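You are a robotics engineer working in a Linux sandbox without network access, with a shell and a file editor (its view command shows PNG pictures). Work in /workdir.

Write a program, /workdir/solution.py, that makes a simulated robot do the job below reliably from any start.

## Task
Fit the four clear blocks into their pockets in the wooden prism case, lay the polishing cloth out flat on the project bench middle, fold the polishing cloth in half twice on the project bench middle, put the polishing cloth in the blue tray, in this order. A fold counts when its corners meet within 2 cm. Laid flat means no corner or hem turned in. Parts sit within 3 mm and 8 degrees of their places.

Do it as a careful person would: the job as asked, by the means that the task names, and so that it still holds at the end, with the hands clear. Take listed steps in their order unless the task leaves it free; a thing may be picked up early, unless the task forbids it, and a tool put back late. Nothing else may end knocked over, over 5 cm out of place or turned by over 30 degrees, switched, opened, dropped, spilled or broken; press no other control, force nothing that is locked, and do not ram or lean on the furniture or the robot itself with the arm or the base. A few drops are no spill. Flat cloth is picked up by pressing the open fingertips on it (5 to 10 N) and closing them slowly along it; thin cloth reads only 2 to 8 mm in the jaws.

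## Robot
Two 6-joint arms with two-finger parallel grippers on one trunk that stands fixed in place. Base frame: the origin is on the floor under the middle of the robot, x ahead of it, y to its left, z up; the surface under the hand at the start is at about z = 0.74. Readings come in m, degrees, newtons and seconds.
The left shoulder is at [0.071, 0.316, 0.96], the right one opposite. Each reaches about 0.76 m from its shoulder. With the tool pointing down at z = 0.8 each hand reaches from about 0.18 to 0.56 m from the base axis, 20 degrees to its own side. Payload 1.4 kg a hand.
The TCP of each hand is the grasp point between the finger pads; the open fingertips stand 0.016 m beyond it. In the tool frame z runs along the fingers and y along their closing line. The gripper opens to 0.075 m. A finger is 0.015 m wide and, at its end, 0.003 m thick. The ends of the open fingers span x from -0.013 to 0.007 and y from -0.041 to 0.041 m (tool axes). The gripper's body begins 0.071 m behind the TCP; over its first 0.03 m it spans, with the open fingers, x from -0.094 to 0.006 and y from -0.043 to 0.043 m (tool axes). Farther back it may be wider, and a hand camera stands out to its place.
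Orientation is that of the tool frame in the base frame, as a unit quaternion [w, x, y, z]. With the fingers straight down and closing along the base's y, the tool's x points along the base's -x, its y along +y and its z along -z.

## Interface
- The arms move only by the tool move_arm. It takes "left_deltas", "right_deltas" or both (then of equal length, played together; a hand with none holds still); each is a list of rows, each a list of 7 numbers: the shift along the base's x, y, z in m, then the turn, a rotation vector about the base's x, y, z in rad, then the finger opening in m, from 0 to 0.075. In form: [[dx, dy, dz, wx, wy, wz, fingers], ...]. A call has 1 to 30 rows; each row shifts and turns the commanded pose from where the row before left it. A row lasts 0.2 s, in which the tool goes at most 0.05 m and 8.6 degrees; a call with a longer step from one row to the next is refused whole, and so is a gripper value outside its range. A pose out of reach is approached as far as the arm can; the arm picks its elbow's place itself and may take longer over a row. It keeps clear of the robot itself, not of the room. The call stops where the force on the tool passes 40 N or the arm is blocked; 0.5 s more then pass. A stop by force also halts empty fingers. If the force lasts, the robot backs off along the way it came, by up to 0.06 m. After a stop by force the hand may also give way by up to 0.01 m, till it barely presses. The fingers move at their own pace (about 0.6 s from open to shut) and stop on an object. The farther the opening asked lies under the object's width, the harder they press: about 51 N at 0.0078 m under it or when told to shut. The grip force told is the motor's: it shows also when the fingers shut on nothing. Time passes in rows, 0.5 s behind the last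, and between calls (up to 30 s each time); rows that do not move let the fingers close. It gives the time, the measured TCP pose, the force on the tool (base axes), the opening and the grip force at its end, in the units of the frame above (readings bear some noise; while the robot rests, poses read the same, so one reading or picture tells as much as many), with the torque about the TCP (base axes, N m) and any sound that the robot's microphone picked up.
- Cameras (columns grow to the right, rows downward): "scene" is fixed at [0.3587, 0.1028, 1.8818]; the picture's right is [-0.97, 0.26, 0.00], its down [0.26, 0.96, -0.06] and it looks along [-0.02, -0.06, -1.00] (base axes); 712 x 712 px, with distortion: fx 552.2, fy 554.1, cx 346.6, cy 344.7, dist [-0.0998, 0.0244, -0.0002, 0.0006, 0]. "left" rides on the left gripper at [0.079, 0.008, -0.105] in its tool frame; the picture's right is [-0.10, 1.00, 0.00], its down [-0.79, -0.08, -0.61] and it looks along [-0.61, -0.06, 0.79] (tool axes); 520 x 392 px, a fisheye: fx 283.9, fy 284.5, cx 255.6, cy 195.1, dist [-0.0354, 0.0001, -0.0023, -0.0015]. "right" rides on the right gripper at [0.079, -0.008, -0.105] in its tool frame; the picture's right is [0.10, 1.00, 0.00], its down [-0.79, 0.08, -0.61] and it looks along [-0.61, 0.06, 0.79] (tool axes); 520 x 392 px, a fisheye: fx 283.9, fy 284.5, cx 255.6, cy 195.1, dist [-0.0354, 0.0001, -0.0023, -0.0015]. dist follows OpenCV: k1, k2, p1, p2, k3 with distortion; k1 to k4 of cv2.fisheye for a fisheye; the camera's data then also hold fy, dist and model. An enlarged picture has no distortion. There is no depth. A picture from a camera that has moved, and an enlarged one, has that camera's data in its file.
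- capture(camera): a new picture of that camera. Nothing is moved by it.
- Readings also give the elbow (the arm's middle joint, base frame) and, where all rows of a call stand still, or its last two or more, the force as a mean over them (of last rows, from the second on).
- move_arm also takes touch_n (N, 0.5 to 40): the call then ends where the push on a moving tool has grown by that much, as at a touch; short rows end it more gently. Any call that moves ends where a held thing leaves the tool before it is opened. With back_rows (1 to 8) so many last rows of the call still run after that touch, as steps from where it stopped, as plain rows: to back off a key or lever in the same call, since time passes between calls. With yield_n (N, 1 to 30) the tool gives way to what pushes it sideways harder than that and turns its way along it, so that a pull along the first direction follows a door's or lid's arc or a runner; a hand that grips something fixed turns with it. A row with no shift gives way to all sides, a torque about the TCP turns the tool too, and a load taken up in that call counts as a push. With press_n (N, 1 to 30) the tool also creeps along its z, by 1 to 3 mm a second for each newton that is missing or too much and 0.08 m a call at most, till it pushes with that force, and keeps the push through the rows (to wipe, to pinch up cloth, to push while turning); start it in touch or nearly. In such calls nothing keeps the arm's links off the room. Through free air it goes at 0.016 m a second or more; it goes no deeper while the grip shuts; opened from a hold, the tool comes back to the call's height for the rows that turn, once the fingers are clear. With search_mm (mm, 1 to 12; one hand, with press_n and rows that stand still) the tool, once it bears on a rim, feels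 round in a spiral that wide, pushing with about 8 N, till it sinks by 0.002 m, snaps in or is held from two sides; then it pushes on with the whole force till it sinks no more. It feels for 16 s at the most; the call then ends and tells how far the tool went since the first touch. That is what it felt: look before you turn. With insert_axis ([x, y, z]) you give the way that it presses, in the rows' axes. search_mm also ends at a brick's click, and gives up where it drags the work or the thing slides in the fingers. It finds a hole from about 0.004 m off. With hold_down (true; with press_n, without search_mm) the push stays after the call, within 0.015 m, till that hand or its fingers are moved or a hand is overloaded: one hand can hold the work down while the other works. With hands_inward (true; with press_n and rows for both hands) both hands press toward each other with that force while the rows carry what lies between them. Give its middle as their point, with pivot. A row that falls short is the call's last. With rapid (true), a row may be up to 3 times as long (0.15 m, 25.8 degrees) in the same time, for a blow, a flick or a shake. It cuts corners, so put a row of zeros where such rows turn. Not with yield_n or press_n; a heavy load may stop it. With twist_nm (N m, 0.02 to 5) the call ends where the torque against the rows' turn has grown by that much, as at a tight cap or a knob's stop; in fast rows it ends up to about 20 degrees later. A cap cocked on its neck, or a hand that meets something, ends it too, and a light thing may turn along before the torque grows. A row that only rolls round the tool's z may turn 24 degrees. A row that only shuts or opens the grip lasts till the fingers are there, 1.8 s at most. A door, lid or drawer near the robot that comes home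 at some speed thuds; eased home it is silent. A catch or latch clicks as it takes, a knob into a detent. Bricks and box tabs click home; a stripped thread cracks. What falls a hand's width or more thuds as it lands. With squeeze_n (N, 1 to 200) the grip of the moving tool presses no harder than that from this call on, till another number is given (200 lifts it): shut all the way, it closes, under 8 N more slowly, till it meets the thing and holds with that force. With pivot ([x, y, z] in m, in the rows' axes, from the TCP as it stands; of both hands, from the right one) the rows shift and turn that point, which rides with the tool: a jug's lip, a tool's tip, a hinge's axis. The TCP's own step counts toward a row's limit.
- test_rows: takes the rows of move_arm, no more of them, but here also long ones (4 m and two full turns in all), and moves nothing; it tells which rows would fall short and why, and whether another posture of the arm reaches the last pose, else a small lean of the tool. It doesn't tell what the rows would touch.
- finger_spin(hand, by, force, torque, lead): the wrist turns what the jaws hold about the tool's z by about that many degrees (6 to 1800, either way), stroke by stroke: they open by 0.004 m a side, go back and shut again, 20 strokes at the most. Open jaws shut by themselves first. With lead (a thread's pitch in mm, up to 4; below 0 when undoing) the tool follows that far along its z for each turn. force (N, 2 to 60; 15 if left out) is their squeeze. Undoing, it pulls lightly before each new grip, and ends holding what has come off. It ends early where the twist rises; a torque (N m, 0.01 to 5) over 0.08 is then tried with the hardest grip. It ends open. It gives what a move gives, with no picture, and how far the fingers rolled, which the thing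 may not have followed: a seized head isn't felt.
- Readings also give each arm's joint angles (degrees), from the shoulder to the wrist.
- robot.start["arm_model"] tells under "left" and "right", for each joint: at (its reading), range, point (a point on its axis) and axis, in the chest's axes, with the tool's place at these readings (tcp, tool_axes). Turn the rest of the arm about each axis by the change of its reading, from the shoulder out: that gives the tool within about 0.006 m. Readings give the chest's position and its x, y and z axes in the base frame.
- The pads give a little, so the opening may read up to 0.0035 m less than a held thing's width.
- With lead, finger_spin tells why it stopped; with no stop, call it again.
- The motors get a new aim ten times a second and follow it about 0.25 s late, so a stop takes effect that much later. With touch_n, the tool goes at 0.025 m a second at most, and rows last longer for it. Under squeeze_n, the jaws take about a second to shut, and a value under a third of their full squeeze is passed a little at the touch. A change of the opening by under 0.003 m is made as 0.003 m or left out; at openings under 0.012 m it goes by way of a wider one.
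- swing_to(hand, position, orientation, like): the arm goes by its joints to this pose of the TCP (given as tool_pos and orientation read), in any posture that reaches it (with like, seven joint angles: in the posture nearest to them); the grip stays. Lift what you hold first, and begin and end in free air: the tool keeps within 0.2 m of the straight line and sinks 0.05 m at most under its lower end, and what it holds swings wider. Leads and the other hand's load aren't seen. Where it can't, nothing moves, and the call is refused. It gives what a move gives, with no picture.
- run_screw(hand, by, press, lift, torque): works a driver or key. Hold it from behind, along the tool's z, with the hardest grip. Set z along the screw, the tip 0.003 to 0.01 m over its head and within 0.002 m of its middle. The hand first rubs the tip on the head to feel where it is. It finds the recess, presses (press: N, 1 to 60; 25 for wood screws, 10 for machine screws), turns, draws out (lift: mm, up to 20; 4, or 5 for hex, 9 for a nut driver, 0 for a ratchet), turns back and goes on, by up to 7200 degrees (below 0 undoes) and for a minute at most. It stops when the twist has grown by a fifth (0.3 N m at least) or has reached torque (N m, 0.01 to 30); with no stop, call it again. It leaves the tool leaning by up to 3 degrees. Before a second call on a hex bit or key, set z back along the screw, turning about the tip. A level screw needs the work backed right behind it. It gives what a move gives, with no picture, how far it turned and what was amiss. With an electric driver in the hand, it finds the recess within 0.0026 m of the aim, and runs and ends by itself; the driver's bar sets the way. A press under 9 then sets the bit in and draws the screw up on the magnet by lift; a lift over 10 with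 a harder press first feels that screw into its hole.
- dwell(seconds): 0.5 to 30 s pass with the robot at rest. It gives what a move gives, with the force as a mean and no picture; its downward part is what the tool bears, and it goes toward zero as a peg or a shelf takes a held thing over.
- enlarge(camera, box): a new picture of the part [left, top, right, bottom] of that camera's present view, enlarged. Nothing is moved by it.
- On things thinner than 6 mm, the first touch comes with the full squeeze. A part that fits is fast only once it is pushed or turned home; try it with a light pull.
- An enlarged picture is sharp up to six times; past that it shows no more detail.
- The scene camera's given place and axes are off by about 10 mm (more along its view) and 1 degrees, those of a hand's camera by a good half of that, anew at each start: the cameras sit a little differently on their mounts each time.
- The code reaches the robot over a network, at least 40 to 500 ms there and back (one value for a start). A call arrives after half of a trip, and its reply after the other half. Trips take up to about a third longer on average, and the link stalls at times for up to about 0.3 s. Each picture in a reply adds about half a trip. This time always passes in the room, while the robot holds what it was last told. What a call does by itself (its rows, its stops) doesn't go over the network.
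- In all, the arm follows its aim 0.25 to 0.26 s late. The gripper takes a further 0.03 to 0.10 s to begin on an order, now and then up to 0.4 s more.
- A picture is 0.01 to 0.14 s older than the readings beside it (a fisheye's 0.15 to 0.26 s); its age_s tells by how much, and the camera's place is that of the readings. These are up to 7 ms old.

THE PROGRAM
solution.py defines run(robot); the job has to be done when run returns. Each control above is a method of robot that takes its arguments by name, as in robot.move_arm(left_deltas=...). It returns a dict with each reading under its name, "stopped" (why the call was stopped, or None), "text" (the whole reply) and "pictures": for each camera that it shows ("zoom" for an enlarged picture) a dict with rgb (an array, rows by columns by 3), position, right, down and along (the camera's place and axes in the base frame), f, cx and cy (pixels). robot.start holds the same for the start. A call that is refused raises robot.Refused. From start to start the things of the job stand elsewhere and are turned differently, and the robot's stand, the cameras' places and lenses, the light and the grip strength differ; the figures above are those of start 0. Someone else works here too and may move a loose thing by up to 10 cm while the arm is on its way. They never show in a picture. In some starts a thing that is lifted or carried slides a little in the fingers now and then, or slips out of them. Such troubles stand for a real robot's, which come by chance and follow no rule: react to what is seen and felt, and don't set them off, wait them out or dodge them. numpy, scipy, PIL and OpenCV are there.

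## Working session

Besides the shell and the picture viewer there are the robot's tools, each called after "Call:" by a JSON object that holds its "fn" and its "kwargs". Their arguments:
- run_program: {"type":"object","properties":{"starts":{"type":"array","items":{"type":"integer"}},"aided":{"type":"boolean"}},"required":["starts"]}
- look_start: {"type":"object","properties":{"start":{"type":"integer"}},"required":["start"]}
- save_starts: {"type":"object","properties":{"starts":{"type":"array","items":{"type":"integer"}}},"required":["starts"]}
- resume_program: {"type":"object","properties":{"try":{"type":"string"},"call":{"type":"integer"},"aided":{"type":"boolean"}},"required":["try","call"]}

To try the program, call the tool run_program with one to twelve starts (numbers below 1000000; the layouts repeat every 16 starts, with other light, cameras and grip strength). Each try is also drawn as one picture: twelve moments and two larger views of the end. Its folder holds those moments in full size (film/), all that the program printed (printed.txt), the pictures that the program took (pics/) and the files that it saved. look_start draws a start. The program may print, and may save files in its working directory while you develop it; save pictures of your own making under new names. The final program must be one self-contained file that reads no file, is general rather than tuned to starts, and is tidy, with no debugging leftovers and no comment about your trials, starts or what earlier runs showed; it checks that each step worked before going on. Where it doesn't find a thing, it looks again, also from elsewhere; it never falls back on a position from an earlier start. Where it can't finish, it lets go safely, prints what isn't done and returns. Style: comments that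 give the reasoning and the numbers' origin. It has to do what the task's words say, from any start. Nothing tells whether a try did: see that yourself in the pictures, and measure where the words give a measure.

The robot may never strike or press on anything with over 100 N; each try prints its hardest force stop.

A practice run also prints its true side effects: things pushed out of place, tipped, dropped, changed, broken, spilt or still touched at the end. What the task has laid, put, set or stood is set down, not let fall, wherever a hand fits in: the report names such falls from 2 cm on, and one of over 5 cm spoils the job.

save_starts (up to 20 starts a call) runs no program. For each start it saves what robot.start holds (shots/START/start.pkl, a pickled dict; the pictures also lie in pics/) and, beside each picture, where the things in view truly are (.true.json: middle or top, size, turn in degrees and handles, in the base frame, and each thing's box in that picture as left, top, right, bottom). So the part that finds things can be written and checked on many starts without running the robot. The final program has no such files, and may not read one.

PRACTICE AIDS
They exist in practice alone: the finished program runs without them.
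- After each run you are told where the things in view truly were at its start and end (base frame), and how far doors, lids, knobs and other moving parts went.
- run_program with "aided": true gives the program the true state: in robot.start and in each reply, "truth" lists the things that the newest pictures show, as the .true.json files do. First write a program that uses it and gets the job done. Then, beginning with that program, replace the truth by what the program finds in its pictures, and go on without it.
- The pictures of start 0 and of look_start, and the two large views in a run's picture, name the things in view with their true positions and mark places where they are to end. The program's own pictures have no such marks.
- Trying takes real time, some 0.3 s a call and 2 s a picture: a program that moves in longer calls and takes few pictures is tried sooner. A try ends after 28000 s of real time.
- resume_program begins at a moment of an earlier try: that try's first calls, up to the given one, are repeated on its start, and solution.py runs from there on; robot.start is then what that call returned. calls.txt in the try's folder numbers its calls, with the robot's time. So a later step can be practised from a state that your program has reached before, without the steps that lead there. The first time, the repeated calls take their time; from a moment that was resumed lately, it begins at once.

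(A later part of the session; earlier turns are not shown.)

Call:
{"fn": "run_program", "kwargs": {"starts": [24,30,31,16,18,26], "aided": true}}

```text
start 24: the program ran to its end; ended at 1281 s after 480 calls; force stops 0; side effects: none; picture: runs/069_start24/film.png
truly, at the start (base frame, m): wooden prism case middle [0.476, 0.53, 0.75], turned -94.0 degrees; triangular prism middle [0.239, 0.483, 0.76], turned -5.0 degrees; half-round block middle [0.272, 0.611, 0.765], turned -44.0 degrees; oblong block middle [0.331, 0.521, 0.765], turned -25.0 degrees; round block middle [0.309, 0.675, 0.765], turned -82.0 degrees; polishing cloth middle [0.346, 0.214, 0.764], its own corners [[0.335, 0.33, 0.741], [0.377, 0.251, 0.741], [0.335, 0.069, 0.741], [0.311, 0.266, 0.776]], 17% lying open; project bench middle top [0.389, 0.258, 0.74], turned -90.0 degrees; cloth tray top [0.331, -0.141, 0.744], turned -101.0 degrees; blue tray middle [0.331, -0.141, 0.752], turned -101.0 degrees; prism board middle [0.269, 0.588, 0.746], turned -90.0 degrees
truly, at the end (base frame, m): wooden prism case middle [0.475, 0.529, 0.75], turned -93.0 degrees; triangular prism middle [0.502, 0.562, 0.761], turned 147.0 degrees; half-round block middle [0.511, 0.486, 0.761], turned -91.0 degrees; oblong block middle [0.44, 0.573, 0.761], turned 87.0 degrees; round block middle [0.439, 0.489, 0.761], turned -114.0 degrees; polishing cloth middle [0.414, 0.186, 0.743], its own corners [[0.25, 0.366, 0.741], [0.256, 0.059, 0.747], [0.572, 0.006, 0.741], [0.583, 0.332, 0.741]], 93% lying open; project bench middle top [0.389, 0.258, 0.74], turned -90.0 degrees; cloth tray top [0.332, -0.145, 0.744], turned -101.0 degrees; prism board middle [0.269, 0.588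, 0.746], turned -90.0 degrees
Stopped, as the cloth won't lie flat. Not done: lay out the cloth and fold it twice; put the cloth in the tray.

start 30: the program ran to its end; ended at 2224 s after 774 calls; force stops 2, the hardest at 40 N; side effects: none; picture: runs/069_start30/film.png
truly, at the start (base frame, m): wooden prism case middle [0.447, 0.531, 0.75], turned -87.0 degrees; triangular prism middle [0.238, 0.483, 0.765], turned 103.0 degrees; half-round block middle [0.208, 0.563, 0.765], turned 152.0 degrees; oblong block middle [0.318, 0.485, 0.765], turned 51.0 degrees; round block middle [0.313, 0.565, 0.765], turned 71.0 degrees; polishing cloth middle [0.346, 0.163, 0.764], its own corners [[0.335, 0.28, 0.741], [0.377, 0.201, 0.741], [0.335, 0.018, 0.741], [0.311, 0.216, 0.776]], 17% lying open; project bench middle top [0.39, 0.208, 0.74], turned -90.0 degrees; cloth tray top [0.317, -0.178, 0.744], turned -90.0 degrees; blue tray middle [0.317, -0.178, 0.752], turned -90.0 degrees; prism board middle [0.266, 0.517, 0.746], turned -95.0 degrees
truly, at the end (base frame, m): wooden prism case middle [0.442, 0.53, 0.75], turned -87.0 degrees; triangular prism middle [0.466, 0.565, 0.761], turned 153.0 degrees; half-round block middle [0.482, 0.49, 0.761], turned -86.0 degrees; oblong block middle [0.404, 0.57, 0.761], turned 92.0 degrees; round block middle [0.41, 0.487, 0.761], turned 49.0 degrees; polishing cloth middle [0.4, 0.104, 0.745], its own corners [[0.481, 0.188, 0.742], [0.479, 0.185, 0.75], [0.452, 0.217, 0.741], [0.472, 0.182, 0.74]], 27% lying open; project bench middle top [0.39, 0.208, 0.74], turned -90.0 degrees; cloth tray top [0.317, -0.18, 0.744], turned -92.0 degrees; prism board middle [0.266, 0.517, 0.746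], turned -95.0 degrees
Stopped, as the folds come out crooked. Not done: lay out the cloth and fold it twice; put the cloth in the tray.

start 31: the program ran to its end; ended at 808 s after 321 calls; force stops 0; side effects: none; picture: runs/069_start31/film.png
truly, at the start (base frame, m): wooden prism case middle [0.468, 0.458, 0.75], turned -158.0 degrees; triangular prism middle [0.229, 0.492, 0.765], turned -70.0 degrees; half-round block middle [0.338, 0.635, 0.758], turned -27.0 degrees; oblong block middle [0.29, 0.489, 0.765], turned -98.0 degrees; round block middle [0.276, 0.562, 0.765], turned 102.0 degrees; polishing cloth middle [0.346, 0.163, 0.764], its own corners [[0.335, 0.28, 0.741], [0.377, 0.201, 0.741], [0.335, 0.018, 0.741], [0.311, 0.216, 0.776]], 17% lying open; project bench middle top [0.39, 0.208, 0.74], turned -90.0 degrees; cloth tray top [0.329, -0.192, 0.744], turned -94.0 degrees; blue tray middle [0.329, -0.192, 0.752], turned -94.0 degrees; prism board middle [0.252, 0.534, 0.746], turned -90.0 degrees
truly, at the end (base frame, m): wooden prism case middle [0.465, 0.456, 0.75], turned -157.0 degrees; triangular prism middle [0.519, 0.437, 0.761], turned -157.0 degrees; half-round block middle [0.44, 0.405, 0.761], turned -156.0 degrees; oblong block middle [0.489, 0.506, 0.761], turned -158.0 degrees; round block middle [0.413, 0.47, 0.761], turned 69.0 degrees; polishing cloth middle [0.326, -0.193, 0.747], its own corners [[0.412, -0.112, 0.75], [0.419, -0.13, 0.752], [0.415, -0.113, 0.745], [0.41, -0.111, 0.746]], 26% lying open; project bench middle top [0.39, 0.208, 0.74], turned -90.0 degrees; cloth tray top [0.33, -0.189, 0.744], turned -94.0 degrees; prism board middle [0.252, 0.534, 0.746], turned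 -90.0 degrees; blue tray middle [0.33, -0.189, 0.752], turned -94.0 degrees

start 16: the program ran to its end; ended at 463 s after 234 calls; force stops 0; side effects: pc half on the floor; picture: runs/069_start16/film.png
truly, at the start (base frame, m): wooden prism case middle [0.608, 0.378, 0.75], turned 172.0 degrees; triangular prism middle [0.346, 0.395, 0.765], turned -70.0 degrees; half-round block middle [0.266, 0.523, 0.754], turned -86.0 degrees; oblong block middle [0.436, 0.367, 0.765], turned -126.0 degrees; round block middle [0.458, 0.475, 0.759], turned -96.0 degrees; polishing cloth middle [0.446, 0.063, 0.764], its own corners [[0.435, 0.18, 0.741], [0.477, 0.101, 0.741], [0.435, -0.082, 0.741], [0.411, 0.116, 0.776]], 17% lying open; cloth tray top [0.451, -0.242, 0.744], turned -96.0 degrees; prism board middle [0.369, 0.438, 0.746], turned -90.0 degrees; blue tray middle [0.451, -0.242, 0.752], turned -96.0 degrees
truly, at the end (base frame, m): wooden prism case middle [0.599, 0.379, 0.75], turned 174.0 degrees; triangular prism middle [0.645, 0.346, 0.761], turned -66.0 degrees; half-round block middle [0.155, 0.553, 0.014], turned 54.0 degrees; oblong block middle [0.645, 0.41, 0.761], turned 173.0 degrees; round block middle [0.561, 0.416, 0.761], turned -98.0 degrees; polishing cloth middle [0.446, 0.063, 0.764], its own corners [[0.435, 0.18, 0.741], [0.477, 0.101, 0.741], [0.435, -0.082, 0.741], [0.411, 0.116, 0.776]], 17% lying open; cloth tray top [0.451, -0.242, 0.744], turned -96.0 degrees; prism board middle [0.369, 0.438, 0.746], turned -90.0 degrees
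Stopped, as these blocks aren't in their pockets: half-round. Not done: fit the blocks into the case; lay out the cloth and fold it twice; put the cloth in the tray.

start 18: the program ran to its end; ended at 778 s after 389 calls; force stops 0; side effects: none; picture: runs/069_start18/film.png
truly, at the start (base frame, m): wooden prism case middle [0.528, 0.671, 0.75], turned -106.0 degrees; triangular prism middle [0.285, 0.493, 0.765], turned -63.0 degrees; half-round block middle [0.293, 0.572, 0.765], turned 27.0 degrees; oblong block middle [0.346, 0.498, 0.765], turned -91.0 degrees; round block middle [0.369, 0.593, 0.765], turned 111.0 degrees; polishing cloth middle [0.396, 0.213, 0.764], its own corners [[0.385, 0.33, 0.741], [0.427, 0.251, 0.741], [0.385, 0.068, 0.741], [0.361, 0.266, 0.776]], 17% lying open; project bench middle top [0.44, 0.258, 0.74], turned -90.0 degrees; cloth tray top [0.411, -0.144, 0.744], turned -91.0 degrees; prism board middle [0.303, 0.538, 0.746], turned -83.0 degrees; blue tray middle [0.411, -0.144, 0.752], turned -91.0 degrees
truly, at the end (base frame, m): wooden prism case middle [0.514, 0.659, 0.75], turned -106.0 degrees; triangular prism middle [0.557, 0.685, 0.772], turned -106.0 degrees; half-round block middle [0.54, 0.609, 0.761], turned -105.0 degrees; oblong block middle [0.491, 0.709, 0.761], turned -107.0 degrees; round block middle [0.471, 0.629, 0.761], turned 99.0 degrees; polishing cloth middle [0.396, 0.213, 0.764], its own corners [[0.385, 0.33, 0.741], [0.427, 0.251, 0.741], [0.385, 0.068, 0.741], [0.361, 0.266, 0.776]], 17% lying open; project bench middle top [0.44, 0.258, 0.74], turned -90.0 degrees; cloth tray top [0.411, -0.144, 0.744], turned -91.0 degrees; prism board middle [0.303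, 0.538, 0.746], turned -83.0 degrees
Stopped, as these blocks aren't in their pockets: triangle. Not done: fit the blocks into the case; lay out the cloth and fold it twice; put the cloth in the tray.

start 26: the program ran to its end; ended at 720 s after 311 calls; force stops 0; side effects: none; picture: runs/069_start26/film.png
truly, at the start (base frame, m): wooden prism case middle [0.568, 0.445, 0.75], turned -100.0 degrees; triangular prism middle [0.346, 0.395, 0.765], turned -70.0 degrees; half-round block middle [0.263, 0.474, 0.754], turned -98.0 degrees; oblong block middle [0.439, 0.54, 0.762], turned -99.0 degrees; round block middle [0.36, 0.483, 0.765], turned 114.0 degrees; polishing cloth middle [0.446, 0.065, 0.765], its own corners [[0.435, 0.18, 0.741], [0.478, 0.101, 0.741], [0.422, -0.059, 0.752], [0.41, 0.115, 0.773]], 16% lying open; project bench middle top [0.49, 0.108, 0.74], turned -90.0 degrees; cloth tray top [0.417, -0.199, 0.744], turned -93.0 degrees; prism board middle [0.369, 0.438, 0.746], turned -90.0 degrees; blue tray middle [0.417, -0.199, 0.752], turned -93.0 degrees
truly, at the end (base frame, m): wooden prism case middle [0.559, 0.441, 0.75], turned -104.0 degrees; triangular prism middle [0.605, 0.472, 0.761], turned -104.0 degrees; half-round block middle [0.585, 0.39, 0.761], turned 76.0 degrees; oblong block middle [0.532, 0.491, 0.766], turned -104.0 degrees; round block middle [0.515, 0.408, 0.761], turned 99.0 degrees; polishing cloth middle [0.446, 0.065, 0.765], its own corners [[0.435, 0.18, 0.741], [0.478, 0.101, 0.741], [0.422, -0.059, 0.752], [0.41, 0.115, 0.773]], 16% lying open; project bench middle top [0.49, 0.108, 0.74], turned -90.0 degrees; cloth tray top [0.417, -0.199, 0.744], turned -93.0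 degrees; prism board middle [0.369, 0.438, 0.746], turned -90.0 degrees
Stopped, as these blocks aren't in their pockets: oblong. Not done: fit the blocks into the case; lay out the cloth and fold it twice; put the cloth in the tray.
```

```bash
cd /workdir; for s in 16 18 26; do echo "== $s"; cut -c1-150 runs/069_start$s/log.txt | grep -v "^hardest\|^find\|calibrated" | sed 's/  */ /g' | awk '{k=$0; gsub(/[-0-9. ]/,"",k); print}' | head -75 | sed -E 's/([0-9]\.[0-9])[0-9]+/\1/g' ; done
```

```text
== 16
ready 64 204.9
stock ['triangle', 'half-round', 'oblong', 'round'] [array([0.3, 0.4, 0.7 ]), array([0.2, 0.5, 0.7 ]), array([0.4, 0.3, 0.7 ])
 spot [0.3 0.4 0.7 ] {'triangle': 0.7, 'half-round': 0.4, 'oblong': 0.2, 'round': 0.2}
 spot [0.2 0.5 0.7 ] {'triangle': 0.3, 'half-round': 0.7, 'oblong': 0.4, 'round': 0.3}
 spot [0.4 0.3 0.7 ] {'triangle': 0.3, 'half-round': 0.5, 'oblong': 0.8, 'round': 0.3}
 spot [0.4 0.4 0.7 ] {'triangle': 0.1, 'half-round': 0.2, 'oblong': 0.2, 'round': 0.7}
options [('triangle', 2.1, True), ('half-round', 8.1, False), ('oblong', 2.8, True), ('round', 0.8, True)]
100 hover round 0.6 [-0.9 0.3 -0.0 -0.1 0.2 2.9]
102 down [-0.5 -0.7 -0.3 -0.2 0.4 -0.0]
103 gripped 0.0 0.0
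106 in hand 0.8 [ 0.0 0.0 0.4 0.5 -1.3 -0.4]
108 case 0.8 [-0.2 0.6 -0.9 -0.0 -0.0 -0.0 ]
110 low [ 0.9 0.1 2.3 -0.2 0.0 0.1]
111 slid [ -0.9 -2.8 -11.2 0.0 1.3 0.2] 1.3
112 in [-1.6 -2.9 -1.4 0.1 1.1 0.0 ] [2.8 0.5 2.5] [ 0.6 -0.7 0. ]
options [('triangle', 2.1, True), ('half-round', 8.0, False), ('oblong', 2.8, True)]
118 hover triangle 0.8 [ 4.2 0.8 -0.0 0.0 0.0 0.1]
120 down [-0.7 -0.0 1.1 -0.1 0.5 0.1]
121 gripped 0.0 0.0
125 in hand 0.9 [ 0.2 -0.0 1.5 -0.2 -0.1 -0.4]
127 case 0.9 [ 2.4 -3.2 0.6 -0.0 -0.1 0.7]
129 low [ 0.4 0.5 1.8 -0.2 0.4 0.0]
130 slid [-4.4 2.1 -8.2 -0.3 0.4 -0.3] 0.0
131 in [-7.1 1.7 -6.4 -0.3 2.3 -0.2] [ 0.2 -0.1 1.6] [-0.7 0.6 0. ]
options [('half-round', 8.1, False), ('oblong', 2.9, True)]
137 hover oblong 0.9 [ 2.2 1.4 -0.1 -0.3 0.4 0.1]
139 down [ 3.6 0.4 3.3 -0.0 -0.7 0.2]
140 gripped 0.0 0.0
stock ['oblong'] [array([0.4, 0.3, 0.7 ])]
 spot [0.4 0.3 0.7 ] {'oblong': 0.8}
options [('half-round', 7.9, False), ('oblong', 2.7, True)]
158 hover oblong 0.9 [ 1.9 1.9 -0.1 -0.3 0.4 0.2 ]
160 down [ 2.0 -0.1 1.9 -0.2 0.2 0.1]
161 gripped 0.0 0.0
164 in hand 0.7 [-0.1 0.1 -0.7 1.3 0.0 -0.0]
166 case 0.8 [ 5.4 4.7 0.0 -0.0 -0.1 -0.1]
168 low [-1.1 -0.1 -2.4 -0.3 0.9 0.0]
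169 slid [ -5.2 3.3 -10.0 -0.5 1.3 -0.0] 0.0
170 in [-3.8 3.2 0.5 -0.1 1.2 -0.0] [-1.3 -0.2 2. ] [-0.6 0.7 0. ]
options [('half-round', 8.0, False)]
176 hover half-round 0.8 [ 1.5 1.6 -0.0 -0.0 0.4 -0.3]
178 down [ 1.4 2.2 0.6 -0.4 0.3 -0.1]
179 gripped 0.0 0.0
stock ['half-round'] []
options []
stock ['half-round'] []
options []
stock ['half-round'] []
options []
stock ['half-round'] []
options []
stock ['half-round'] [array([ 0.3, -0.3, 0.7 ])]
 spot [ 0.3 -0.3 0.7 ] {'half-round': 0.2}
options []
stock ['half-round'] [array([0.5, 0.4, 0.7 ])]
 spot [0.5 0.4 0.7 ] {'half-round': 0.1}
options []
stock ['half-round'] []
options []
stock ['half-round'] []
options []
stock ['half-round'] []
options []
stock ['half-round'] []
options []
stock ['half-round'] []
options []
Traceback (most recent call last):
 File "solution.py", line 2591, in run
 BlockJob(place).work()
 ~~~~~~~~~~~~~~~~~~~~^^
 File "solution.py", line 1749, in work
 raise Trouble("these blocks aren't in their pockets: " + ", ".join(BLOCKS.keys() - CASE.filled))
<run_path>.Trouble: these blocks aren't in their pockets: half-round

== 18
ready 64 201.2
stock ['triangle', 'half-round', 'oblong', 'round'] [array([0.2, 0.4 , 0.7 ]), array([0.3, 0.5, 0.7 ]), array([0.2, 0.5, 0.7 ])
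 spot [0.2 0.4 0.7 ] {'triangle': 0.8, 'half-round': 0.4, 'oblong': 0.3, 'round': 0.1}
 spot [0.3 0.5 0.7 ] {'triangle': 0.3, 'half-round': 0.5, 'oblong': 0.9, 'round': 0.3}
 spot [0.2 0.5 0.7 ] {'triangle': 0.3, 'half-round': 0.9, 'oblong': 0.4, 'round': 0.3}
 spot [0.3 0.5 0.7 ] {'triangle': 0.1, 'half-round': 0.2, 'oblong': 0.3, 'round': 0.9}
options [('triangle', 7.1, True), ('oblong', 3.4, True), ('half-round', 4.0, False), ('round', 0.3, True)]
99 hover round 0.8 [ 0.8 0.1 -0.0 -0.1 -0.1 -1.3]
101 down [-0.5 0.0 1.2 -0.2 0.2 0.1]
102 gripped 0.0 0.0
105 in hand 0.9 [ 0.0 -0.0 -0.0 -1.0 2.0 -0.0 ]
107 case 0.8 [-0.3 -0.3 0.0 0. 0.0 -0.0]
109 low [-2.7 -3.4 -3.2 -0.4 0.7 -0.2]
110 slid [ 1.7 1.1 -11.2 -0.7 1.1 0.2] 0.9
111 in [ 1.6 1.3 -0.3 -0.6 1.0 -0.0 ] [1.9 2.9 1. ] [0.8 0.4 0. ]
options [('triangle', 7.0, True), ('oblong', 3.4, True), ('half-round', 4.0, False)]
117 hover oblong 0.9 [-0.1 -0.5 -0.1 -0.8 -0.3 0.0]
119 down [-0.6 -0.3 0.0 0.1 0.6 0.1]
120 gripped 0.0 0.0
123 in hand 0.8 [ 0.1 0.2 1.4 0.5 -0.2 -0.2]
125 case 0.8 [ 0.1 1.3 -0.4 0.0 -0.0 0.1]
127 low [ 1.0 -0.2 0.3 -0.4 0.5 -0.3]
128 slid [-0.9 -5.0 -3.7 -0.0 0.8 0.2] 0.0
129 in [-1.1 -3.9 0.5 -0.6 0.9 -0.2] [-1.9 -3. 1.4] [ 0.4 -0.8 0. ]
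options [('triangle', 7.2, True), ('half-round', 4.1, False)]
135 hover half-round 0.8 [-0.7 0.4 -0.0 -0.1 -0.1 0.2]
137 down [-0.0 -0.7 0.0 -0.1 0.2 -0.1]
138 gripped 0.0 0.0
stock ['half-round'] [array([0.2, 0.5, 0.7 ])]
 spot [0.2 0.5 0.7 ] {'half-round': 0.9}
options [('triangle', 6.2, False), ('half-round', 2.9, True)]
157 hover half-round 0.8 [ 0.7 0.2 -0.0 0.1 0.5 0.0]
159 down [ 0.2 -0.6 0.3 -0.3 0.2 0.1]
160 gripped 0.0 0.0
163 in hand 0.8 [ 0.0 0.2 1.6 0.7 1.3 -0.1]
165 case 0.8 [ 0.4 -0.2 0.6 0.0 -0.0 0.0]
167 low [ 1.9 1.5 1.9 -0.1 0.0 0.1]
168 slid [-3.8 1.5 -9.0 -1.2 0.1 -0.3] 0.0
169 in [-2.8 0.8 -0.9 -0.1 0.5 -0.0] [2.4 1. 4.4] [-0.5 0.8 0. ]
options [('triangle', 6.1, False)]
175 hover triangle 0.8 [-0.3 -0.0 -0.0 -0.6 0.2 0.0]
177 down [-0.3 0.2 0.9 -0.1 0.5 0.0 ]
178 gripped 0.0 0.0
stock ['triangle'] [array([0.3, 0.5, 0.7 ])]
 spot [0.3 0.5 0.7 ] {'triangle': 0.9}
options [('triangle', 4.9, True)]
195 hover triangle 0.6 [-0.0 -0.4 -0.1 -0.3 0.2 1.6]
197 down [ 1.4 1.5 1.5 -0.2 0.0 -0.1]
198 gripped 0.0 0.0
202 in hand 0.3 [ 0.0 -0.0 0.3 0.4 0.0 -0.2]
204 case 0.7 [ 0.7 0.3 0.5 -0.0 -0.0 -0.2]
206 low [ 2.2 0.7 2.4 -0.2 0.0 -0.1]
207 slid [ -5.5 -4.5 -10.8 -0.0 0.3 0.1] 0.0
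208 in [-6.9 -3.4 -0.1 -0.8 1.0 0.4] [-2. -2.4 3. ] [-0.7 -0.7 0. ]
 inspect case 1.0 [-11.3 -9.8 -0.1 0.0 0.0 -0.2]
 inspect case 0.6 [-1.3 2.1 1.2 1.7 0.6 0.4]
 inspect triangle 0.4 [-0.1 0.1 0.2 0.0 0.0 -0.2]
 inspect half-round 0.9 [ 0.0 -0.2 0.4 -0.8 -0.1 1.4]
 inspect oblong 0.7 [-0.1 0.0 -1.5 0.4 -0.2 -1.3]
 inspect round 1.0 [ 0.1 0.1 -0.2 -1.2 0.1 0.3]
stock ['triangle'] [array([0.5 , 0.6, 0.7 ])]
 spot [0.5 0.6 0.7 ] {'triangle': 0.8}
options [('triangle', 4.2, True)]
231 hover triangle 0.3 [-1.0 0.3 -0.0 0.4 -0.2 0.8]
stock ['triangle'] [array([0.5, 0.6, 0.7 ])]
 spot [0.5 0.6 0.7 ] {'triangle': 0.8}
options [('triangle', 4.2, True)]
248 hover triangle 0.3 [-0.7 0.0 0.0 0.5 -0.2 0.7]
stock ['triangle'] [array([0.5, 0.6, 0.7 ])]
 spot [0.5 0.6 0.7 ] {'triangle': 0.8}
options [('triangle', 4.2, True)]
265 hover triangle 0.3 [-1.2 0.5 0.0 0.4 -0.1 0.6]
stock ['triangle'] [array([0.5, 0.6, 0.7 ])]
 spot [0.5 0.6 0.7 ] {'triangle': 0.8}
options [('triangle', 4.2, True)]
== 26
ready 64 214.8
stock ['triangle', 'half-round', 'oblong', 'round'] [array([0.2, 0.4 , 0.7 ]), array([0.3, 0.3 , 0.7 ]), array([0.3, 0.4, 0.7 ])
 spot [0.2 0.4 0.7 ] {'triangle': 0.3, 'half-round': 0.8, 'oblong': 0.4, 'round': 0.2}
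 spot [0.3 0.3 0.7 ] {'triangle': 0.8, 'half-round': 0.3, 'oblong': 0.2, 'round': 0.2}
 spot [0.3 0.4 0.7 ] {'triangle': 0.2, 'half-round': 0.3, 'oblong': 0.3, 'round': 0.9}
 spot [0.4 0.5 0.7 ] {'triangle': 0.3, 'half-round': 0.3, 'oblong': 0.7, 'round': 0.3}
options [('half-round', 11.6, False), ('triangle', 1.3, True), ('round', 0.0, True), ('oblong', 0.5, True)]
100 hover round 0.9 [ 0.4 -0.5 0.0 -0.1 -0.1 -2.5]
102 down [-1.1 0.2 -1.2 -0.3 0.3 -0.2]
103 gripped 0.0 0.0
106 in hand 0.8 [-0.2 0.1 -0.9 1.2 2.0 -0.0]
108 case 0.9 [-0.5 -0.3 0.1 -0.1 -0.0 0.0]
110 low [-1.4 0.2 -1.5 -0.3 0.5 -0.2]
111 slid [ 1.0 0.1 -11.2 -0.7 1.8 -0.3] 1.9
112 in [ 1.0 -0.0 -0.7 -0.7 1.0 -0.2] [ 1.2 -0.2 1.5] [0.9 0.2 0. ]
options [('half-round', 10.7, False), ('triangle', 1.3, True), ('oblong', 0.5, True)]
118 hover oblong 0.8 [ 0.1 -0.2 0.2 0.5 -0.0 -0.1]
120 down [-0.1 -0.5 -0.0 -0.1 0.0 -0.0]
121 gripped 0.0 0.0
stock ['oblong'] [array([0.5, 0.4, 0.7 ])]
 spot [0.5 0.4 0.7 ] {'oblong': 0.6}
options [('half-round', 10.7, False), ('triangle', 1.3, True)]
137 hover triangle 0.8 [ 0.8 0.5 -0.1 -0.0 -0.0 -0.0 ]
139 down [ 0.6 -0.1 -0.5 -0.1 0.6 -0.0]
140 gripped 0.0 0.0
144 in hand 0.6 [ 0.4 -0.2 0.7 -0.3 -0.1 0.7]
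146 case 0.7 [ 1.9 0.6 0.3 -0.0 -0.1 -0.0]
148 low [ 0.9 0.1 4.5 -0.1 0.0 -0.0]
149 slid [ -3.8 -2.9 -10.3 0.4 0.0 0.3] 0.0
150 in [-4.8 -3.0 -0.2 -0.4 0.7 0.1] [-3.5 -0.8 3. ] [-0.6 -0.7 0. ]
options [('half-round', 10.8, False)]
156 hover half-round 0.5 [-1.7 -0.8 0.0 0.0 0.7 0.0]
158 down [ 1.6 0.3 2.0 0.0 0.1 -0.0]
159 gripped 0.0 0.0
stock ['half-round'] [array([0.3, 0.4 , 0.7 ])]
 spot [0.3 0.4 0.7 ] {'half-round': 0.9}
options [('half-round', 2.8, True)]
176 hover half-round 0.7 [-1.2 -1.2 0.1 -0.2 0.2 1.3]
178 down [-0.2 -0.2 0.1 -0.1 0.0 0.0 ]
179 gripped 0.0 0.0
stock ['half-round'] [array([0.4, 0.5, 0.7 ])]
 spot [0.4 0.5 0.7 ] {'half-round': 0.8}
options [('half-round', 2.8, True)]
195 hover half-round 0.8 [-1.3 -0.8 0.1 -0.2 0.3 1.0]
197 down [ 0.4 -0.1 0.1 0.1 -0.0 0.1]
198 gripped 0.0 0.0
202 in hand 0.5 [-1.0 -2.6 5.1 8.5 0.6 1.3 ]
204 case 0.8 [-0.0 0.8 -0.0 -0.0 0.0 -0.1]
206 low [-1.1 -0.6 1.0 -0.0 0.6 -0.0]
207 slid [-2.0 1.3 -6.8 -0.6 0.3 -0.2] 0.7
208 in [-1.3 1.9 3.6 -0.0 0.7 -0.0] [-3.4 0.4 2.4] [-0.5 0.8 0. ]
209 rocked [ 3.0 3.0 4.2 0.3 -0.2 -0.2] [2.8 0. 2.5]
212 in hand 0.6 [ 0.2 -0.7 -1.2 -2.4 -1.4 0.4]
214 case 0.8 [-0.6 -0.5 0.3 -0.0 0.0 -1.0 ]
216 low [ 2.1 -0.0 4.6 -0.0 -0.1 0.0]
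217 slid [ -6.4 -3.3 -11.6 -0.0 0.0 -0.1] 0.0
218 in [-7.1 -3.4 0.7 0.1 0.8 -0.3] [-3.3 0.2 2.8] [-0.8 -0.5 0. ]
options []
stock ['oblong'] [array([0.5, 0.3, 0.7 ])]
 spot [0.5 0.3 0.7 ] {'oblong': 0.2}
options []
stock ['oblong'] [array([0.5, 0.3, 0.7 ])]
 spot [0.5 0.3 0.7 ] {'oblong': 0.2}
options []
stock ['oblong'] [array([0.5, 0.3, 0.7 ])]
 spot [0.5 0.3 0.7 ] {'oblong': 0.2}
options []
stock ['oblong'] [array([0.5, 0.3, 0.7 ])]
 spot [0.5 0.3 0.7 ] {'oblong': 0.2}
options []
stock ['oblong'] [array([0.5, 0.3, 0.7 ])]
 spot [0.5 0.3 0.7 ] {'oblong': 0.1}
options []
stock ['oblong'] [array([0.5, 0.3, 0.7 ])]
 spot [0.5 0.3 0.7 ] {'oblong': 0.2}
```

```bash
cd /workdir; for s in 31 30; do echo "== $s"; sed -n '/blocks done/,$p' runs/069_start$s/log.txt | grep -E "==| up \[0.*\[\[|askew| fold |shove|STOP|blocks done|^end|iron" | grep -v "== r" | sed 's/share [0-9.]* //; s/ top [0-9.]*//; s/mid \[[^]]*\] d01,23,12,03,02,13//; s/Lay(.*run=0.2[24])//; s/np.float64//g; s/  */ /g' | cut -c1-175 ; done
```

```text
== 31
blocks done 192 603.5418813228607
 iron left 1.5 [0.63 0.3 ] 14
 askew 0.7 [-0.32 0.36 -0. ]
 fold 0.8 0.043 right [(87, 25), (87, 0)]
 255 up [0.002, 0.002] [[-159, 175, 8], [154, 173, 2], [154, -182, 1], [-164, -174, 2]] [314. 318. 355. 349. 474. 471.]
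264 == fold1 quad [172. 357. 173. 349.] flaw 6 open 0.5 [ 1. 5. 355. 349. 354. 350.] C [[0, 176, 2], [0, 177, 3], [0, -178, -2], [-1, -174, -2]] 
 shove ['right', 'left'] -85 0 [120. 30.] [(0.0), (0.0), (0.4)]
271 == turned quad [173. 349. 173. 356.] flaw 4 open 0.5 [ 1. 5. 347. 342. 346. 343.] C [[169, 32, 1], [170, 32, 2], [-171, -33, -2], [-167, -30, -2]] 
 fold 4.3 0.054 right [(100, 30), (280, 35)]
 277 up [0.0027, 0.0024] [[147, -89, 5], [133, -96, 6], [-164, -89, 1], [-160, -88, 1]] [ 16. 4. 297. 308. 311. 294.]
286 == fold2 quad [172. 185. 184. 179.] flaw 11 open 0.27 [20. 13. 12. 5. 12. 22.] C [[7, 3, 1], [-9, -8, 6], [-3, -2, -3], [6, 7, -3]] 
 shove ['left'] 92 0 [-120.] [(0.0), (0.0), (0.0)]
295 == shoved quad [180. 172. 186. 181.] flaw 10 open 0.26 [19. 12. 12. 5. 11. 22.] C [[-3, 6, 1], [7, -9, 6], [2, -3, -3], [-6, 6, -3]] 
307 == tray quad [173. 182. 186. 177.] flaw 9 open 0.26 [18. 5. 18. 5. 5. 20.] C [[-2, 4, 2], [5, -13, 3], [1, 3, -3], [-4, 5, -2]] 
end 321 1700.4849274158478
== 30
blocks done 238 679.1104099750519
 iron left 0.0 [ 0.28 -0.05] 12
 iron left 0.0 [ 0.28 -0.05] 15
 STOP stopped in row 3 (right hand): the held thing left the tool; the commanded pose is now the measured one ['stopped in row 3 (right hand): the held thing left the tool; th
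 iron left 0.3 [0.63 0.31] 15
 iron left 0.2 [0.63 0.31] 17
 shove ['left'] 0 0 [-92.] [(0.0), (0.0), (0.0)]
345 == centred quad [340. 346. 344. 348.] flaw 5 open 0.96 [349. 350. 344. 351. 502. 484.] 
 askew 12.8 [0.34 0.34 0. ]
 shove ['right', 'left'] 0 20 [ 90. -90.] [(0.0), (0.0), (0.0)]
351 == evened quad [342. 345. 346. 346.] flaw 4 open 0.96 [349. 351. 349. 348. 491. 496.] 
 fold 3.1 0.043 right [(89, 30), (89, 0)]
 357 up [0.0018, 0.0018] [[-161, 177, 1], [158, 182, 2], [162, -172, 1], [-159, -178, 8]] [319. 321. 354. 355. 476. 479.]
366 == fold1 quad [343. 176. 352. 171.] flaw 8 open 0.49 [ 5. 5. 353. 354. 352. 355.] C [[-1, 176, -1], [-5, 177, 1], [5, -176, 2], [1, -178, -1]] 
 shove ['right', 'left'] 95 0 [-30. -30.] [(0.0), (0.0), (0.2)]
374 == turned quad [355. 173. 347. 175.] flaw 3 open 0.49 [ 5. 6. 346. 349. 346. 350.] C [[-172, 25, -1], [-173, 20, 1], [171, -20, 2], [174, -24, -1]] 
 fold 7.4 0.054 left [(82, 30), (262, 30)]
 380 up [0.002, 0.0055] [[-157, 80, 1], [-157, 75, 5], [150, 87, 4], [159, 81, 1]] [ 6. 11. 306. 316. 307. 315.]
385 == turned quad [320. 176. 349. 176.] flaw 12 open 0.48 [ 6. 10. 342. 350. 342. 350.] C [[-172, 18, -2], [-172, 13, 1], [169, -13, 1], [176, -20, -2]] 
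 shove ['right', 'left'] 10 29 [120. -60.] [(1.7), (0.7), (0.4)]
393 == turned quad [168. 350. 169. 353.] flaw 9 open 0.48 [ 5. 9. 346. 352. 344. 354.] C [[-174, -2, -1], [-176, -6, 1], [170, 7, 0], [178, 2, -1]] 
 fold 5.0 0.05 left [(85, 40), (265, 25)]
 400 up [0.002, 0.0029] [[-156, 64, 1], [-157, 60, 4], [142, 103, 3], [153, 99, 1]] [ 5. 11. 303. 311. 301. 312.]
409 == fold2 quad [176. 179. 222. 192.] flaw 28 open 0.28 [14. 28. 50. 28. 49. 35.] C [[8, -17, 0], [-5, -21, -1], [-12, 28, 0], [10, 11, 0]] 
 STOP undo None
 STOP undo None
 shove ['left'] 0 0 [-93.] [(0.0), (0.0), (0.0)]
503 == centred quad [352. 343. 344. 343.] flaw 5 open 0.98 [342. 352. 352. 348. 496. 489.] 
 askew 5.7 [ 0.34 0.34 -0. ]
 shove ['right', 'left'] 0 17 [ 60. -90.] [(0.0), (0.0), (0.0)]
509 == evened quad [349. 346. 347. 345.] flaw 4 open 0.99 [348. 352. 353. 350. 496. 496.] 
 fold 2.9 0.043 right [(90, 30), (90, 0)]
 515 up [0.0011, 0.002] [[172, -172, 1], [160, 179, 1], [-161, 174, 3], [-148, -179, 1]] [351. 353. 321. 320. 480. 472.]
524 == fold1 quad [347. 190. 359. 167.] flaw 9 open 0.51 [353. 354. 14. 47. 339. 368.] C [[19, -169, 0], [3, 184, 0], [5, 169, 0], [-26, -184, 2]] 
 shove ['right', 'left'] 94 0 [-30. -30.] [(0.0), (0.0), (0.2)]
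532 == turned quad [331. 192. 348. 167.] flaw 11 open 0.49 [342. 341. 15. 49. 328. 354.] C [[166, 5, -1], [-176, 18, -1], [-162, 21, 2], [173, -43, 1]] 
 fold 6.1 0.054 left [(83, 30), (263, 30)]
 STOP pinch stopped in row 8 (right hand): the force on the tool passed its limit at 40 N (the readings are from after the stop); the commanded pose is now the measured one
 539 up [0.002, 0.0024] [[142, 113, 1], [-156, 80, 1], [-142, 84, 2], [163, 62, 3]] [300. 306. 14. 55. 286. 320.]
548 == fold2 quad [173. 181. 207. 177.] flaw 17 open 0.27 [32. 29. 12. 53. 27. 21.] C [[-11, 25, -3], [4, -3, 2], [-8, -2, 0], [13, -22, 0]] 
 STOP undo None
 STOP undo None
 STOP undo stopped in row 5 (right hand): the force on the tool passed its limit at 40 N (the readings are from after the stop); the commanded pose is now the measured one
 iron left 0.0 [ 0.27 -0.04] 14
 iron left 0.0 [ 0.27 -0.04] 15
 STOP undo None
 iron left 0.0 [ 0.27 -0.05] 21
 iron left 0.0 [ 0.27 -0.05] 19
 STOP undo None
 shove ['left'] 0 0 [-89.] [(0.0), (0.0), (0.0)]
698 == centred quad [353. 339. 347. 349.] flaw 8 open 0.96 [349. 342. 339. 355. 494. 486.] 
 askew 5.1 [ 0.33 0.35 -0. ]
 shove ['right', 'left'] 0 17 [ 60. -90.] [(0.0), (0.0), (0.0)]
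704 == evened quad [351. 347. 348. 350.] flaw 10 open 0.98 [347. 345. 344. 354. 496. 488.] 
 fold 2.7 0.043 right [(93, 30), (93, 0)]
 710 up [0.0018, 0.002] [[-158, 174, 1], [-124, -171, 1], [161, -173, 1], [162, 178, 1]] [346. 350. 285. 320. 471. 451.]
719 == fold1 quad [174. 358. 176. 352.] flaw 14 open 0.51 [352. 348. 34. 9. 339. 361.] C [[7, 170, -2], [-21, -181, 5], [10, -169, -2], [5, 179, -2]] 
 shove ['right', 'left'] 94 0 [-30. -30.] [(0.0), (0.0), (0.2)]
727 == turned quad [350. 174. 350. 177.] flaw 14 open 0.49 [344. 337. 36. 9. 329. 353.] C [[-163, 29, -2], [173, -46, 5], [163, -12, -1], [-172, 28, -2]] 
 fold 6.6 0.054 left [(81, 25), (261, 35)]
 733 up [0.0073, 0.0092] [[-154, 78, 1], [157, 58, 8], [144, 90, 1], [-159, 74, 1]] [312. 304. 36. 7. 298. 317.]
737 == turned quad [338. 180. 346. 172.] flaw 14 open 0.49 [343. 334. 36. 8. 327. 349.] C [[-163, 29, -2], [172, -44, 6], [162, -10, -2], [-170, 26, -2]] 
 shove ['right', 'left'] 12 20 [ 90. -60.] [(0.5), (0.6), (0.3)]
745 == turned quad [168. 352. 176. 358.] flaw 18 open 0.49 [347. 341. 36. 9. 332. 356.] C [[-167, 3, -2], [179, -18, 6], [165, 14, -2], [-176, 2, -2]] 
 fold 7.8 0.05 left [(87, 30), (267, 35)]
 STOP pinch stopped in row 13 (right hand): the held thing left the tool; the commanded pose is now the measured one
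 753 up [0.002, 0.0029] [[-152, 73, 1], [156, 68, 9], [140, 103, 1], [-159, 72, 1]] [308. 300. 39. 7. 293. 315.]
762 == fold2 quad [170. 175. 213. 184.] flaw 25 open 0.27 [ 9. 40. 43. 11. 41. 13.] C [[10, -5, -1], [8, -8, 7], [-19, 24, -2], [1, -11, -3]] 
end 774 5546.934958219528
```

```bash
cd /workdir; for s in 24 30 31; do echo "== $s"; sed -n '/blocks done/,$p' runs/069_start$s/log.txt | grep -E "== r|gaps|laid|missed|iron|STOP|lane" | sed 's/quad.*flaw [0-9]* //; s/ top [0-9.]*//; s/mid \[[^]]*\] d01,23,12,03,02,13//; s/gaps \[\[.*\]\] /gaps /; s/np.float64//g; s/  */ /g' | cut -c1-110 | paste -sd' ' | sed 's/ \([0-9]* ==\)/\n\1/g' | cut -c1-200; done
```

```text
== 24
lane [0.435 0.192] middle 0.2520000000000009 shift [-0. -0.0444 -0. ] ['tray', 'case', 'board', 'round', 'half
197 == r0 share 0.16 open 0.17 [ 89. 202. 187. 77. 261. 76.]   STOP pinch stopped in row 13 (right hand): the held thing left the tool; the commanded pose is now the measur  laid -1 0.282 [0.0016, 0.0
220 == r1 share 0.44 open 0.44 [176. 190. 294. 193. 379. 128.]   missed
231 == r2 share 0.45 open 0.44 [174. 187. 287. 196. 380. 123.]   missed
242 == r3 share 0.46 open 0.46 [171. 188. 283. 198. 385. 123.]   missed
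253 == r4 share 0.49 open 0.49 [178. 186. 278. 200. 385. 126.]   laid 1 0.383 [0.0011, 0.0019] [0.013386915805561806, 0.6675732247150619]
276 == r5 share 0.51 open 0.51 [247. 280. 192. 306. 435. 165.]   laid 1 0.441 [0.0024, 0.0026] [0.6846840742481275, 0.05380702893112232]
295 == r6 share 0.38 open 0.38 [204. 237. 230. 295. 396. 103.]   missed
304 == r7 share 0.39 open 0.4 [205. 237. 231. 292. 406. 102.]   STOP pinch stopped in row 14 (right hand): the arm was blocked; the commanded pose is now the measured one  laid 1 0.349 [0.0016, 0.0019
322 == r8 share 0.48 open 0.48 [263. 279. 306. 241. 419. 40.]   laid 1 0.386 [0.0014, 0.0018] [0.003833399815265526, 0.8749642650365154]
339 == r9 share 0.54 open 0.55 [245. 231. 317. 262. 438. 89.]   laid 1 0.44 [0.0019, 0.0008] [0.8905229516062853, 0.0056186867091704675]
358 == r10 share 0.43 open 0.44 [275. 246. 258. 288. 428. 20.]   laid -1 0.25 [0.0019, 0.0018] [0.012573993266010467, 0.0056186867091704675]
373 == r11 share 0.74 open 0.73 [310. 290. 270. 233. 450. 319.]   gaps [ 2. 40. 36. 97.] 97  laid -1 0.264 [0.0018, 0.0018] [0.0, 1.0]  STOP undo None
391 == r12 share 0.78 open 0.78 [294. 302. 285. 262. 425. 383.]   gaps [58. 51. 11. 37.] 69  laid 1 0.282 [0.0018, 0.0018] [1.0, 0.0]
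408 == r13 share 0.95 open 0.94 [322. 316. 316. 332. 485. 421.]   gaps [ 4. 39. 14. 21.] 39  STOP pinch stopped in row 13 (left hand): the held thing left the tool; the commanded pose is now the measu
427 == r14 share 0.90 open 0.89 [297. 321. 312. 333. 473. 417.]   gaps [19. 40. 12. 18.] 40  laid 1 0.282 [0.0018, 0.0019] [1.0, 1.0]
444 == r15 share 0.97 open 0.95 [322. 321. 325. 337. 487. 435.]   gaps [ 4. 27. 14. 13.] 27  iron right 0.0 [0.27 0.03] 27
451 == r16 share 0.96 open 0.95 [314. 321. 327. 337. 487. 430.]   gaps [ 4. 32. 15. 13.] 32  laid -1 0.266 [0.0019, 0.0018] [0.0, 1.0]  STOP undo None
== 30
lane [0.435 0.134] middle 0.20400000000000085 shift [-0. -0.0725 -0. ] ['tray', 'case', 'board', 'round', 'obl
256 == r0 share 0.17 open 0.17 [ 89. 202. 188. 77. 262. 76.]   laid -1 0.29 [0.002, 0.0029] [0.16802167367995458, 0.1405134789107504]
275 == r1 share 0.38 open 0.38 [217. 217. 312. 251. 431. 98.]   laid 1 0.251 [0.002, 0.002] [0.16802167367995458, 0.6243047335825674]
290 == r2 share 0.96 open 0.95 [340. 342. 350. 351. 495. 482.]   gaps [ 6. 8. 12. 1.] 13  iron left 0.0 [ 0.28 -0.05] 12
296 == r3 share 0.96 open 0.94 [340. 339. 349. 351. 495. 480.]   gaps [ 6. 8. 15. 0.] 16  iron left 0.0 [ 0.28 -0.05] 15
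302 == r4 share 0.96 open 0.95 [340. 342. 349. 352. 495. 483.]   gaps [ 6. 8. 12. 0.] 13  STOP stopped in row 3 (right hand): the held thing left the tool; the commanded pose is now the measured one  
312 == r5 share 0.95 open 0.92 [341. 347. 348. 337. 495. 476.]   gaps [15. 14. 13. 2.] 16  iron left 0.3 [0.63 0.31] 15
318 == r6 share 0.94 open 0.92 [339. 347. 346. 337. 495. 473.]   gaps [17. 14. 13. 2.] 17  iron left 0.2 [0.63 0.31] 17
324 == r7 share 0.94 open 0.92 [338. 347. 346. 337. 495. 473.]   gaps [17. 14. 13. 2.] 17  laid 1 0.265 [0.0018, 0.002] [1.0, 1.0]
339 == r8 share 0.97 open 0.96 [343. 349. 351. 346. 500. 482.]   gaps [ 1. 10. 1. 9.] 10
411 == r0 share 0.29 open 0.28 [14. 28. 50. 28. 49. 35.]   laid -1 0.183 [0.0022, 0.0018] [0.07696952312311396, 0.6561991288767522]  STOP undo None
430 == r1 share 0.29 open 0.28 [100. 101. 45. 32. 117. 97.]   laid -1 0.313 [0.0018, 0.0022] [0.48237600058194524, 0.47588639257885224]  STOP undo None
457 == r2 share 0.65 open 0.65 [289. 325. 108. 339. 243. 432.]   missed
466 == r3 share 0.65 open 0.64 [289. 320. 106. 338. 242. 426.]   laid 1 0.236 [0.0018, 0.0015] [0.8511445601933861, 0.14464450281124172]
482 == r4 share 0.86 open 0.86 [341. 258. 334. 345. 430. 470.]   gaps [53. 6. 4. 30.] 53  laid 1 0.268 [0.002, 0.002] [1.0, 0.0]
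497 == r5 share 0.97 open 0.96 [347. 345. 350. 344. 492. 489.]   gaps [ 7. 10. 4. 4.] 10  STOP pinch stopped in row 8 (right hand): the force on the tool passed its limit at 40 N (the readings are fr
550 == r0 share 0.27 open 0.27 [32. 29. 12. 53. 27. 21.]   laid -1 0.168 [0.0024, 0.0018] [0.9002168129264155, 0.35663233106210523]  STOP undo None
566 == r1 share 0.26 open 0.26 [255. 59. 31. 221. 266. 36.]   laid -1 0.318 [0.0018, 0.002] [0.9030302742639172, 0.12088474978329615]  STOP undo None
587 == r2 share 0.76 open 0.76 [318. 350. 168. 301. 467. 311.]   gaps [ 38. 123. 7. 4.] 123  laid 1 0.281 [0.0018, 0.002] [1.0, 1.0]  STOP undo stopped in row 5 (right hand): the force on the tool pas
604 == r3 share 0.97 open 0.94 [344. 336. 346. 342. 492. 476.]   gaps [ 6. 14. 4. 13.] 14  iron left 0.0 [ 0.27 -0.04] 14
610 == r4 share 0.97 open 0.94 [344. 336. 344. 342. 492. 475.]   gaps [ 6. 15. 4. 13.] 15  iron left 0.0 [ 0.27 -0.04] 15
616 == r5 share 0.97 open 0.94 [344. 336. 344. 342. 492. 475.]   gaps [ 6. 16. 4. 13.] 16  laid -1 0.267 [0.0018, 0.0018] [0.0, 1.0]  STOP undo None
633 == r6 share 0.94 open 0.92 [336. 351. 327. 341. 486. 472.]   gaps [14. 30. 1. 5.] 34  laid 1 0.269 [0.002, 0.002] [1.0, 1.0]
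648 == r7 share 0.98 open 0.96 [348. 347. 338. 350. 494. 484.]   gaps [ 7. 21. 4. 2.] 21  iron left 0.0 [ 0.27 -0.05] 21
654 == r8 share 0.98 open 0.96 [346. 347. 339. 350. 494. 484.]   gaps [ 7. 19. 4. 2.] 19  iron left 0.0 [ 0.27 -0.05] 19
660 == r9 share 0.98 open 0.96 [346. 347. 342. 350. 494. 486.]   gaps [ 7. 16. 5. 2.] 17  laid -1 0.268 [0.0018, 0.0018] [1.0, 1.0]  STOP undo None
677 == r10 share 0.90 open 0.89 [322. 345. 315. 323. 475. 447.]   gaps [ 3. 32. 40. 4.] 130  laid 1 0.271 [0.0018, 0.002] [1.0, 1.0]
692 == r11 share 0.98 open 0.96 [344. 345. 332. 354. 492. 480.]   gaps [ 1. 3. 16. 7.] 16  STOP pinch stopped in row 13 (right hand): the held thing left the tool; the commanded pose is now the measur
== 31
lane [0.435 0.132] middle 0.20700000000000085 shift [-0. -0.0555 -0. ] ['tray', 'case', 'board', 'round', 'obl
210 == r0 share 0.16 open 0.17 [ 89. 202. 188. 77. 262. 76.]   laid -1 0.263 [0.002, 0.002] [0.026021995669353048, 0.566261399383308]
228 == r1 share 0.46 open 0.46 [194. 235. 339. 245. 419. 106.]   laid 1 0.27 [0.0017, 0.002] [0.38319565493239693, 0.8070621888937896]
243 == r2 share 0.97 open 0.96 [331. 346. 351. 347. 492. 481.]   gaps [ 6. 10. 4. 14.] 14  iron left 1.5 [0.63 0.3 ] 14
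249 == r3 share 0.99 open 0.98 [347. 349. 352. 349. 493. 494.]   gaps [6. 7. 3. 1.] 7
```

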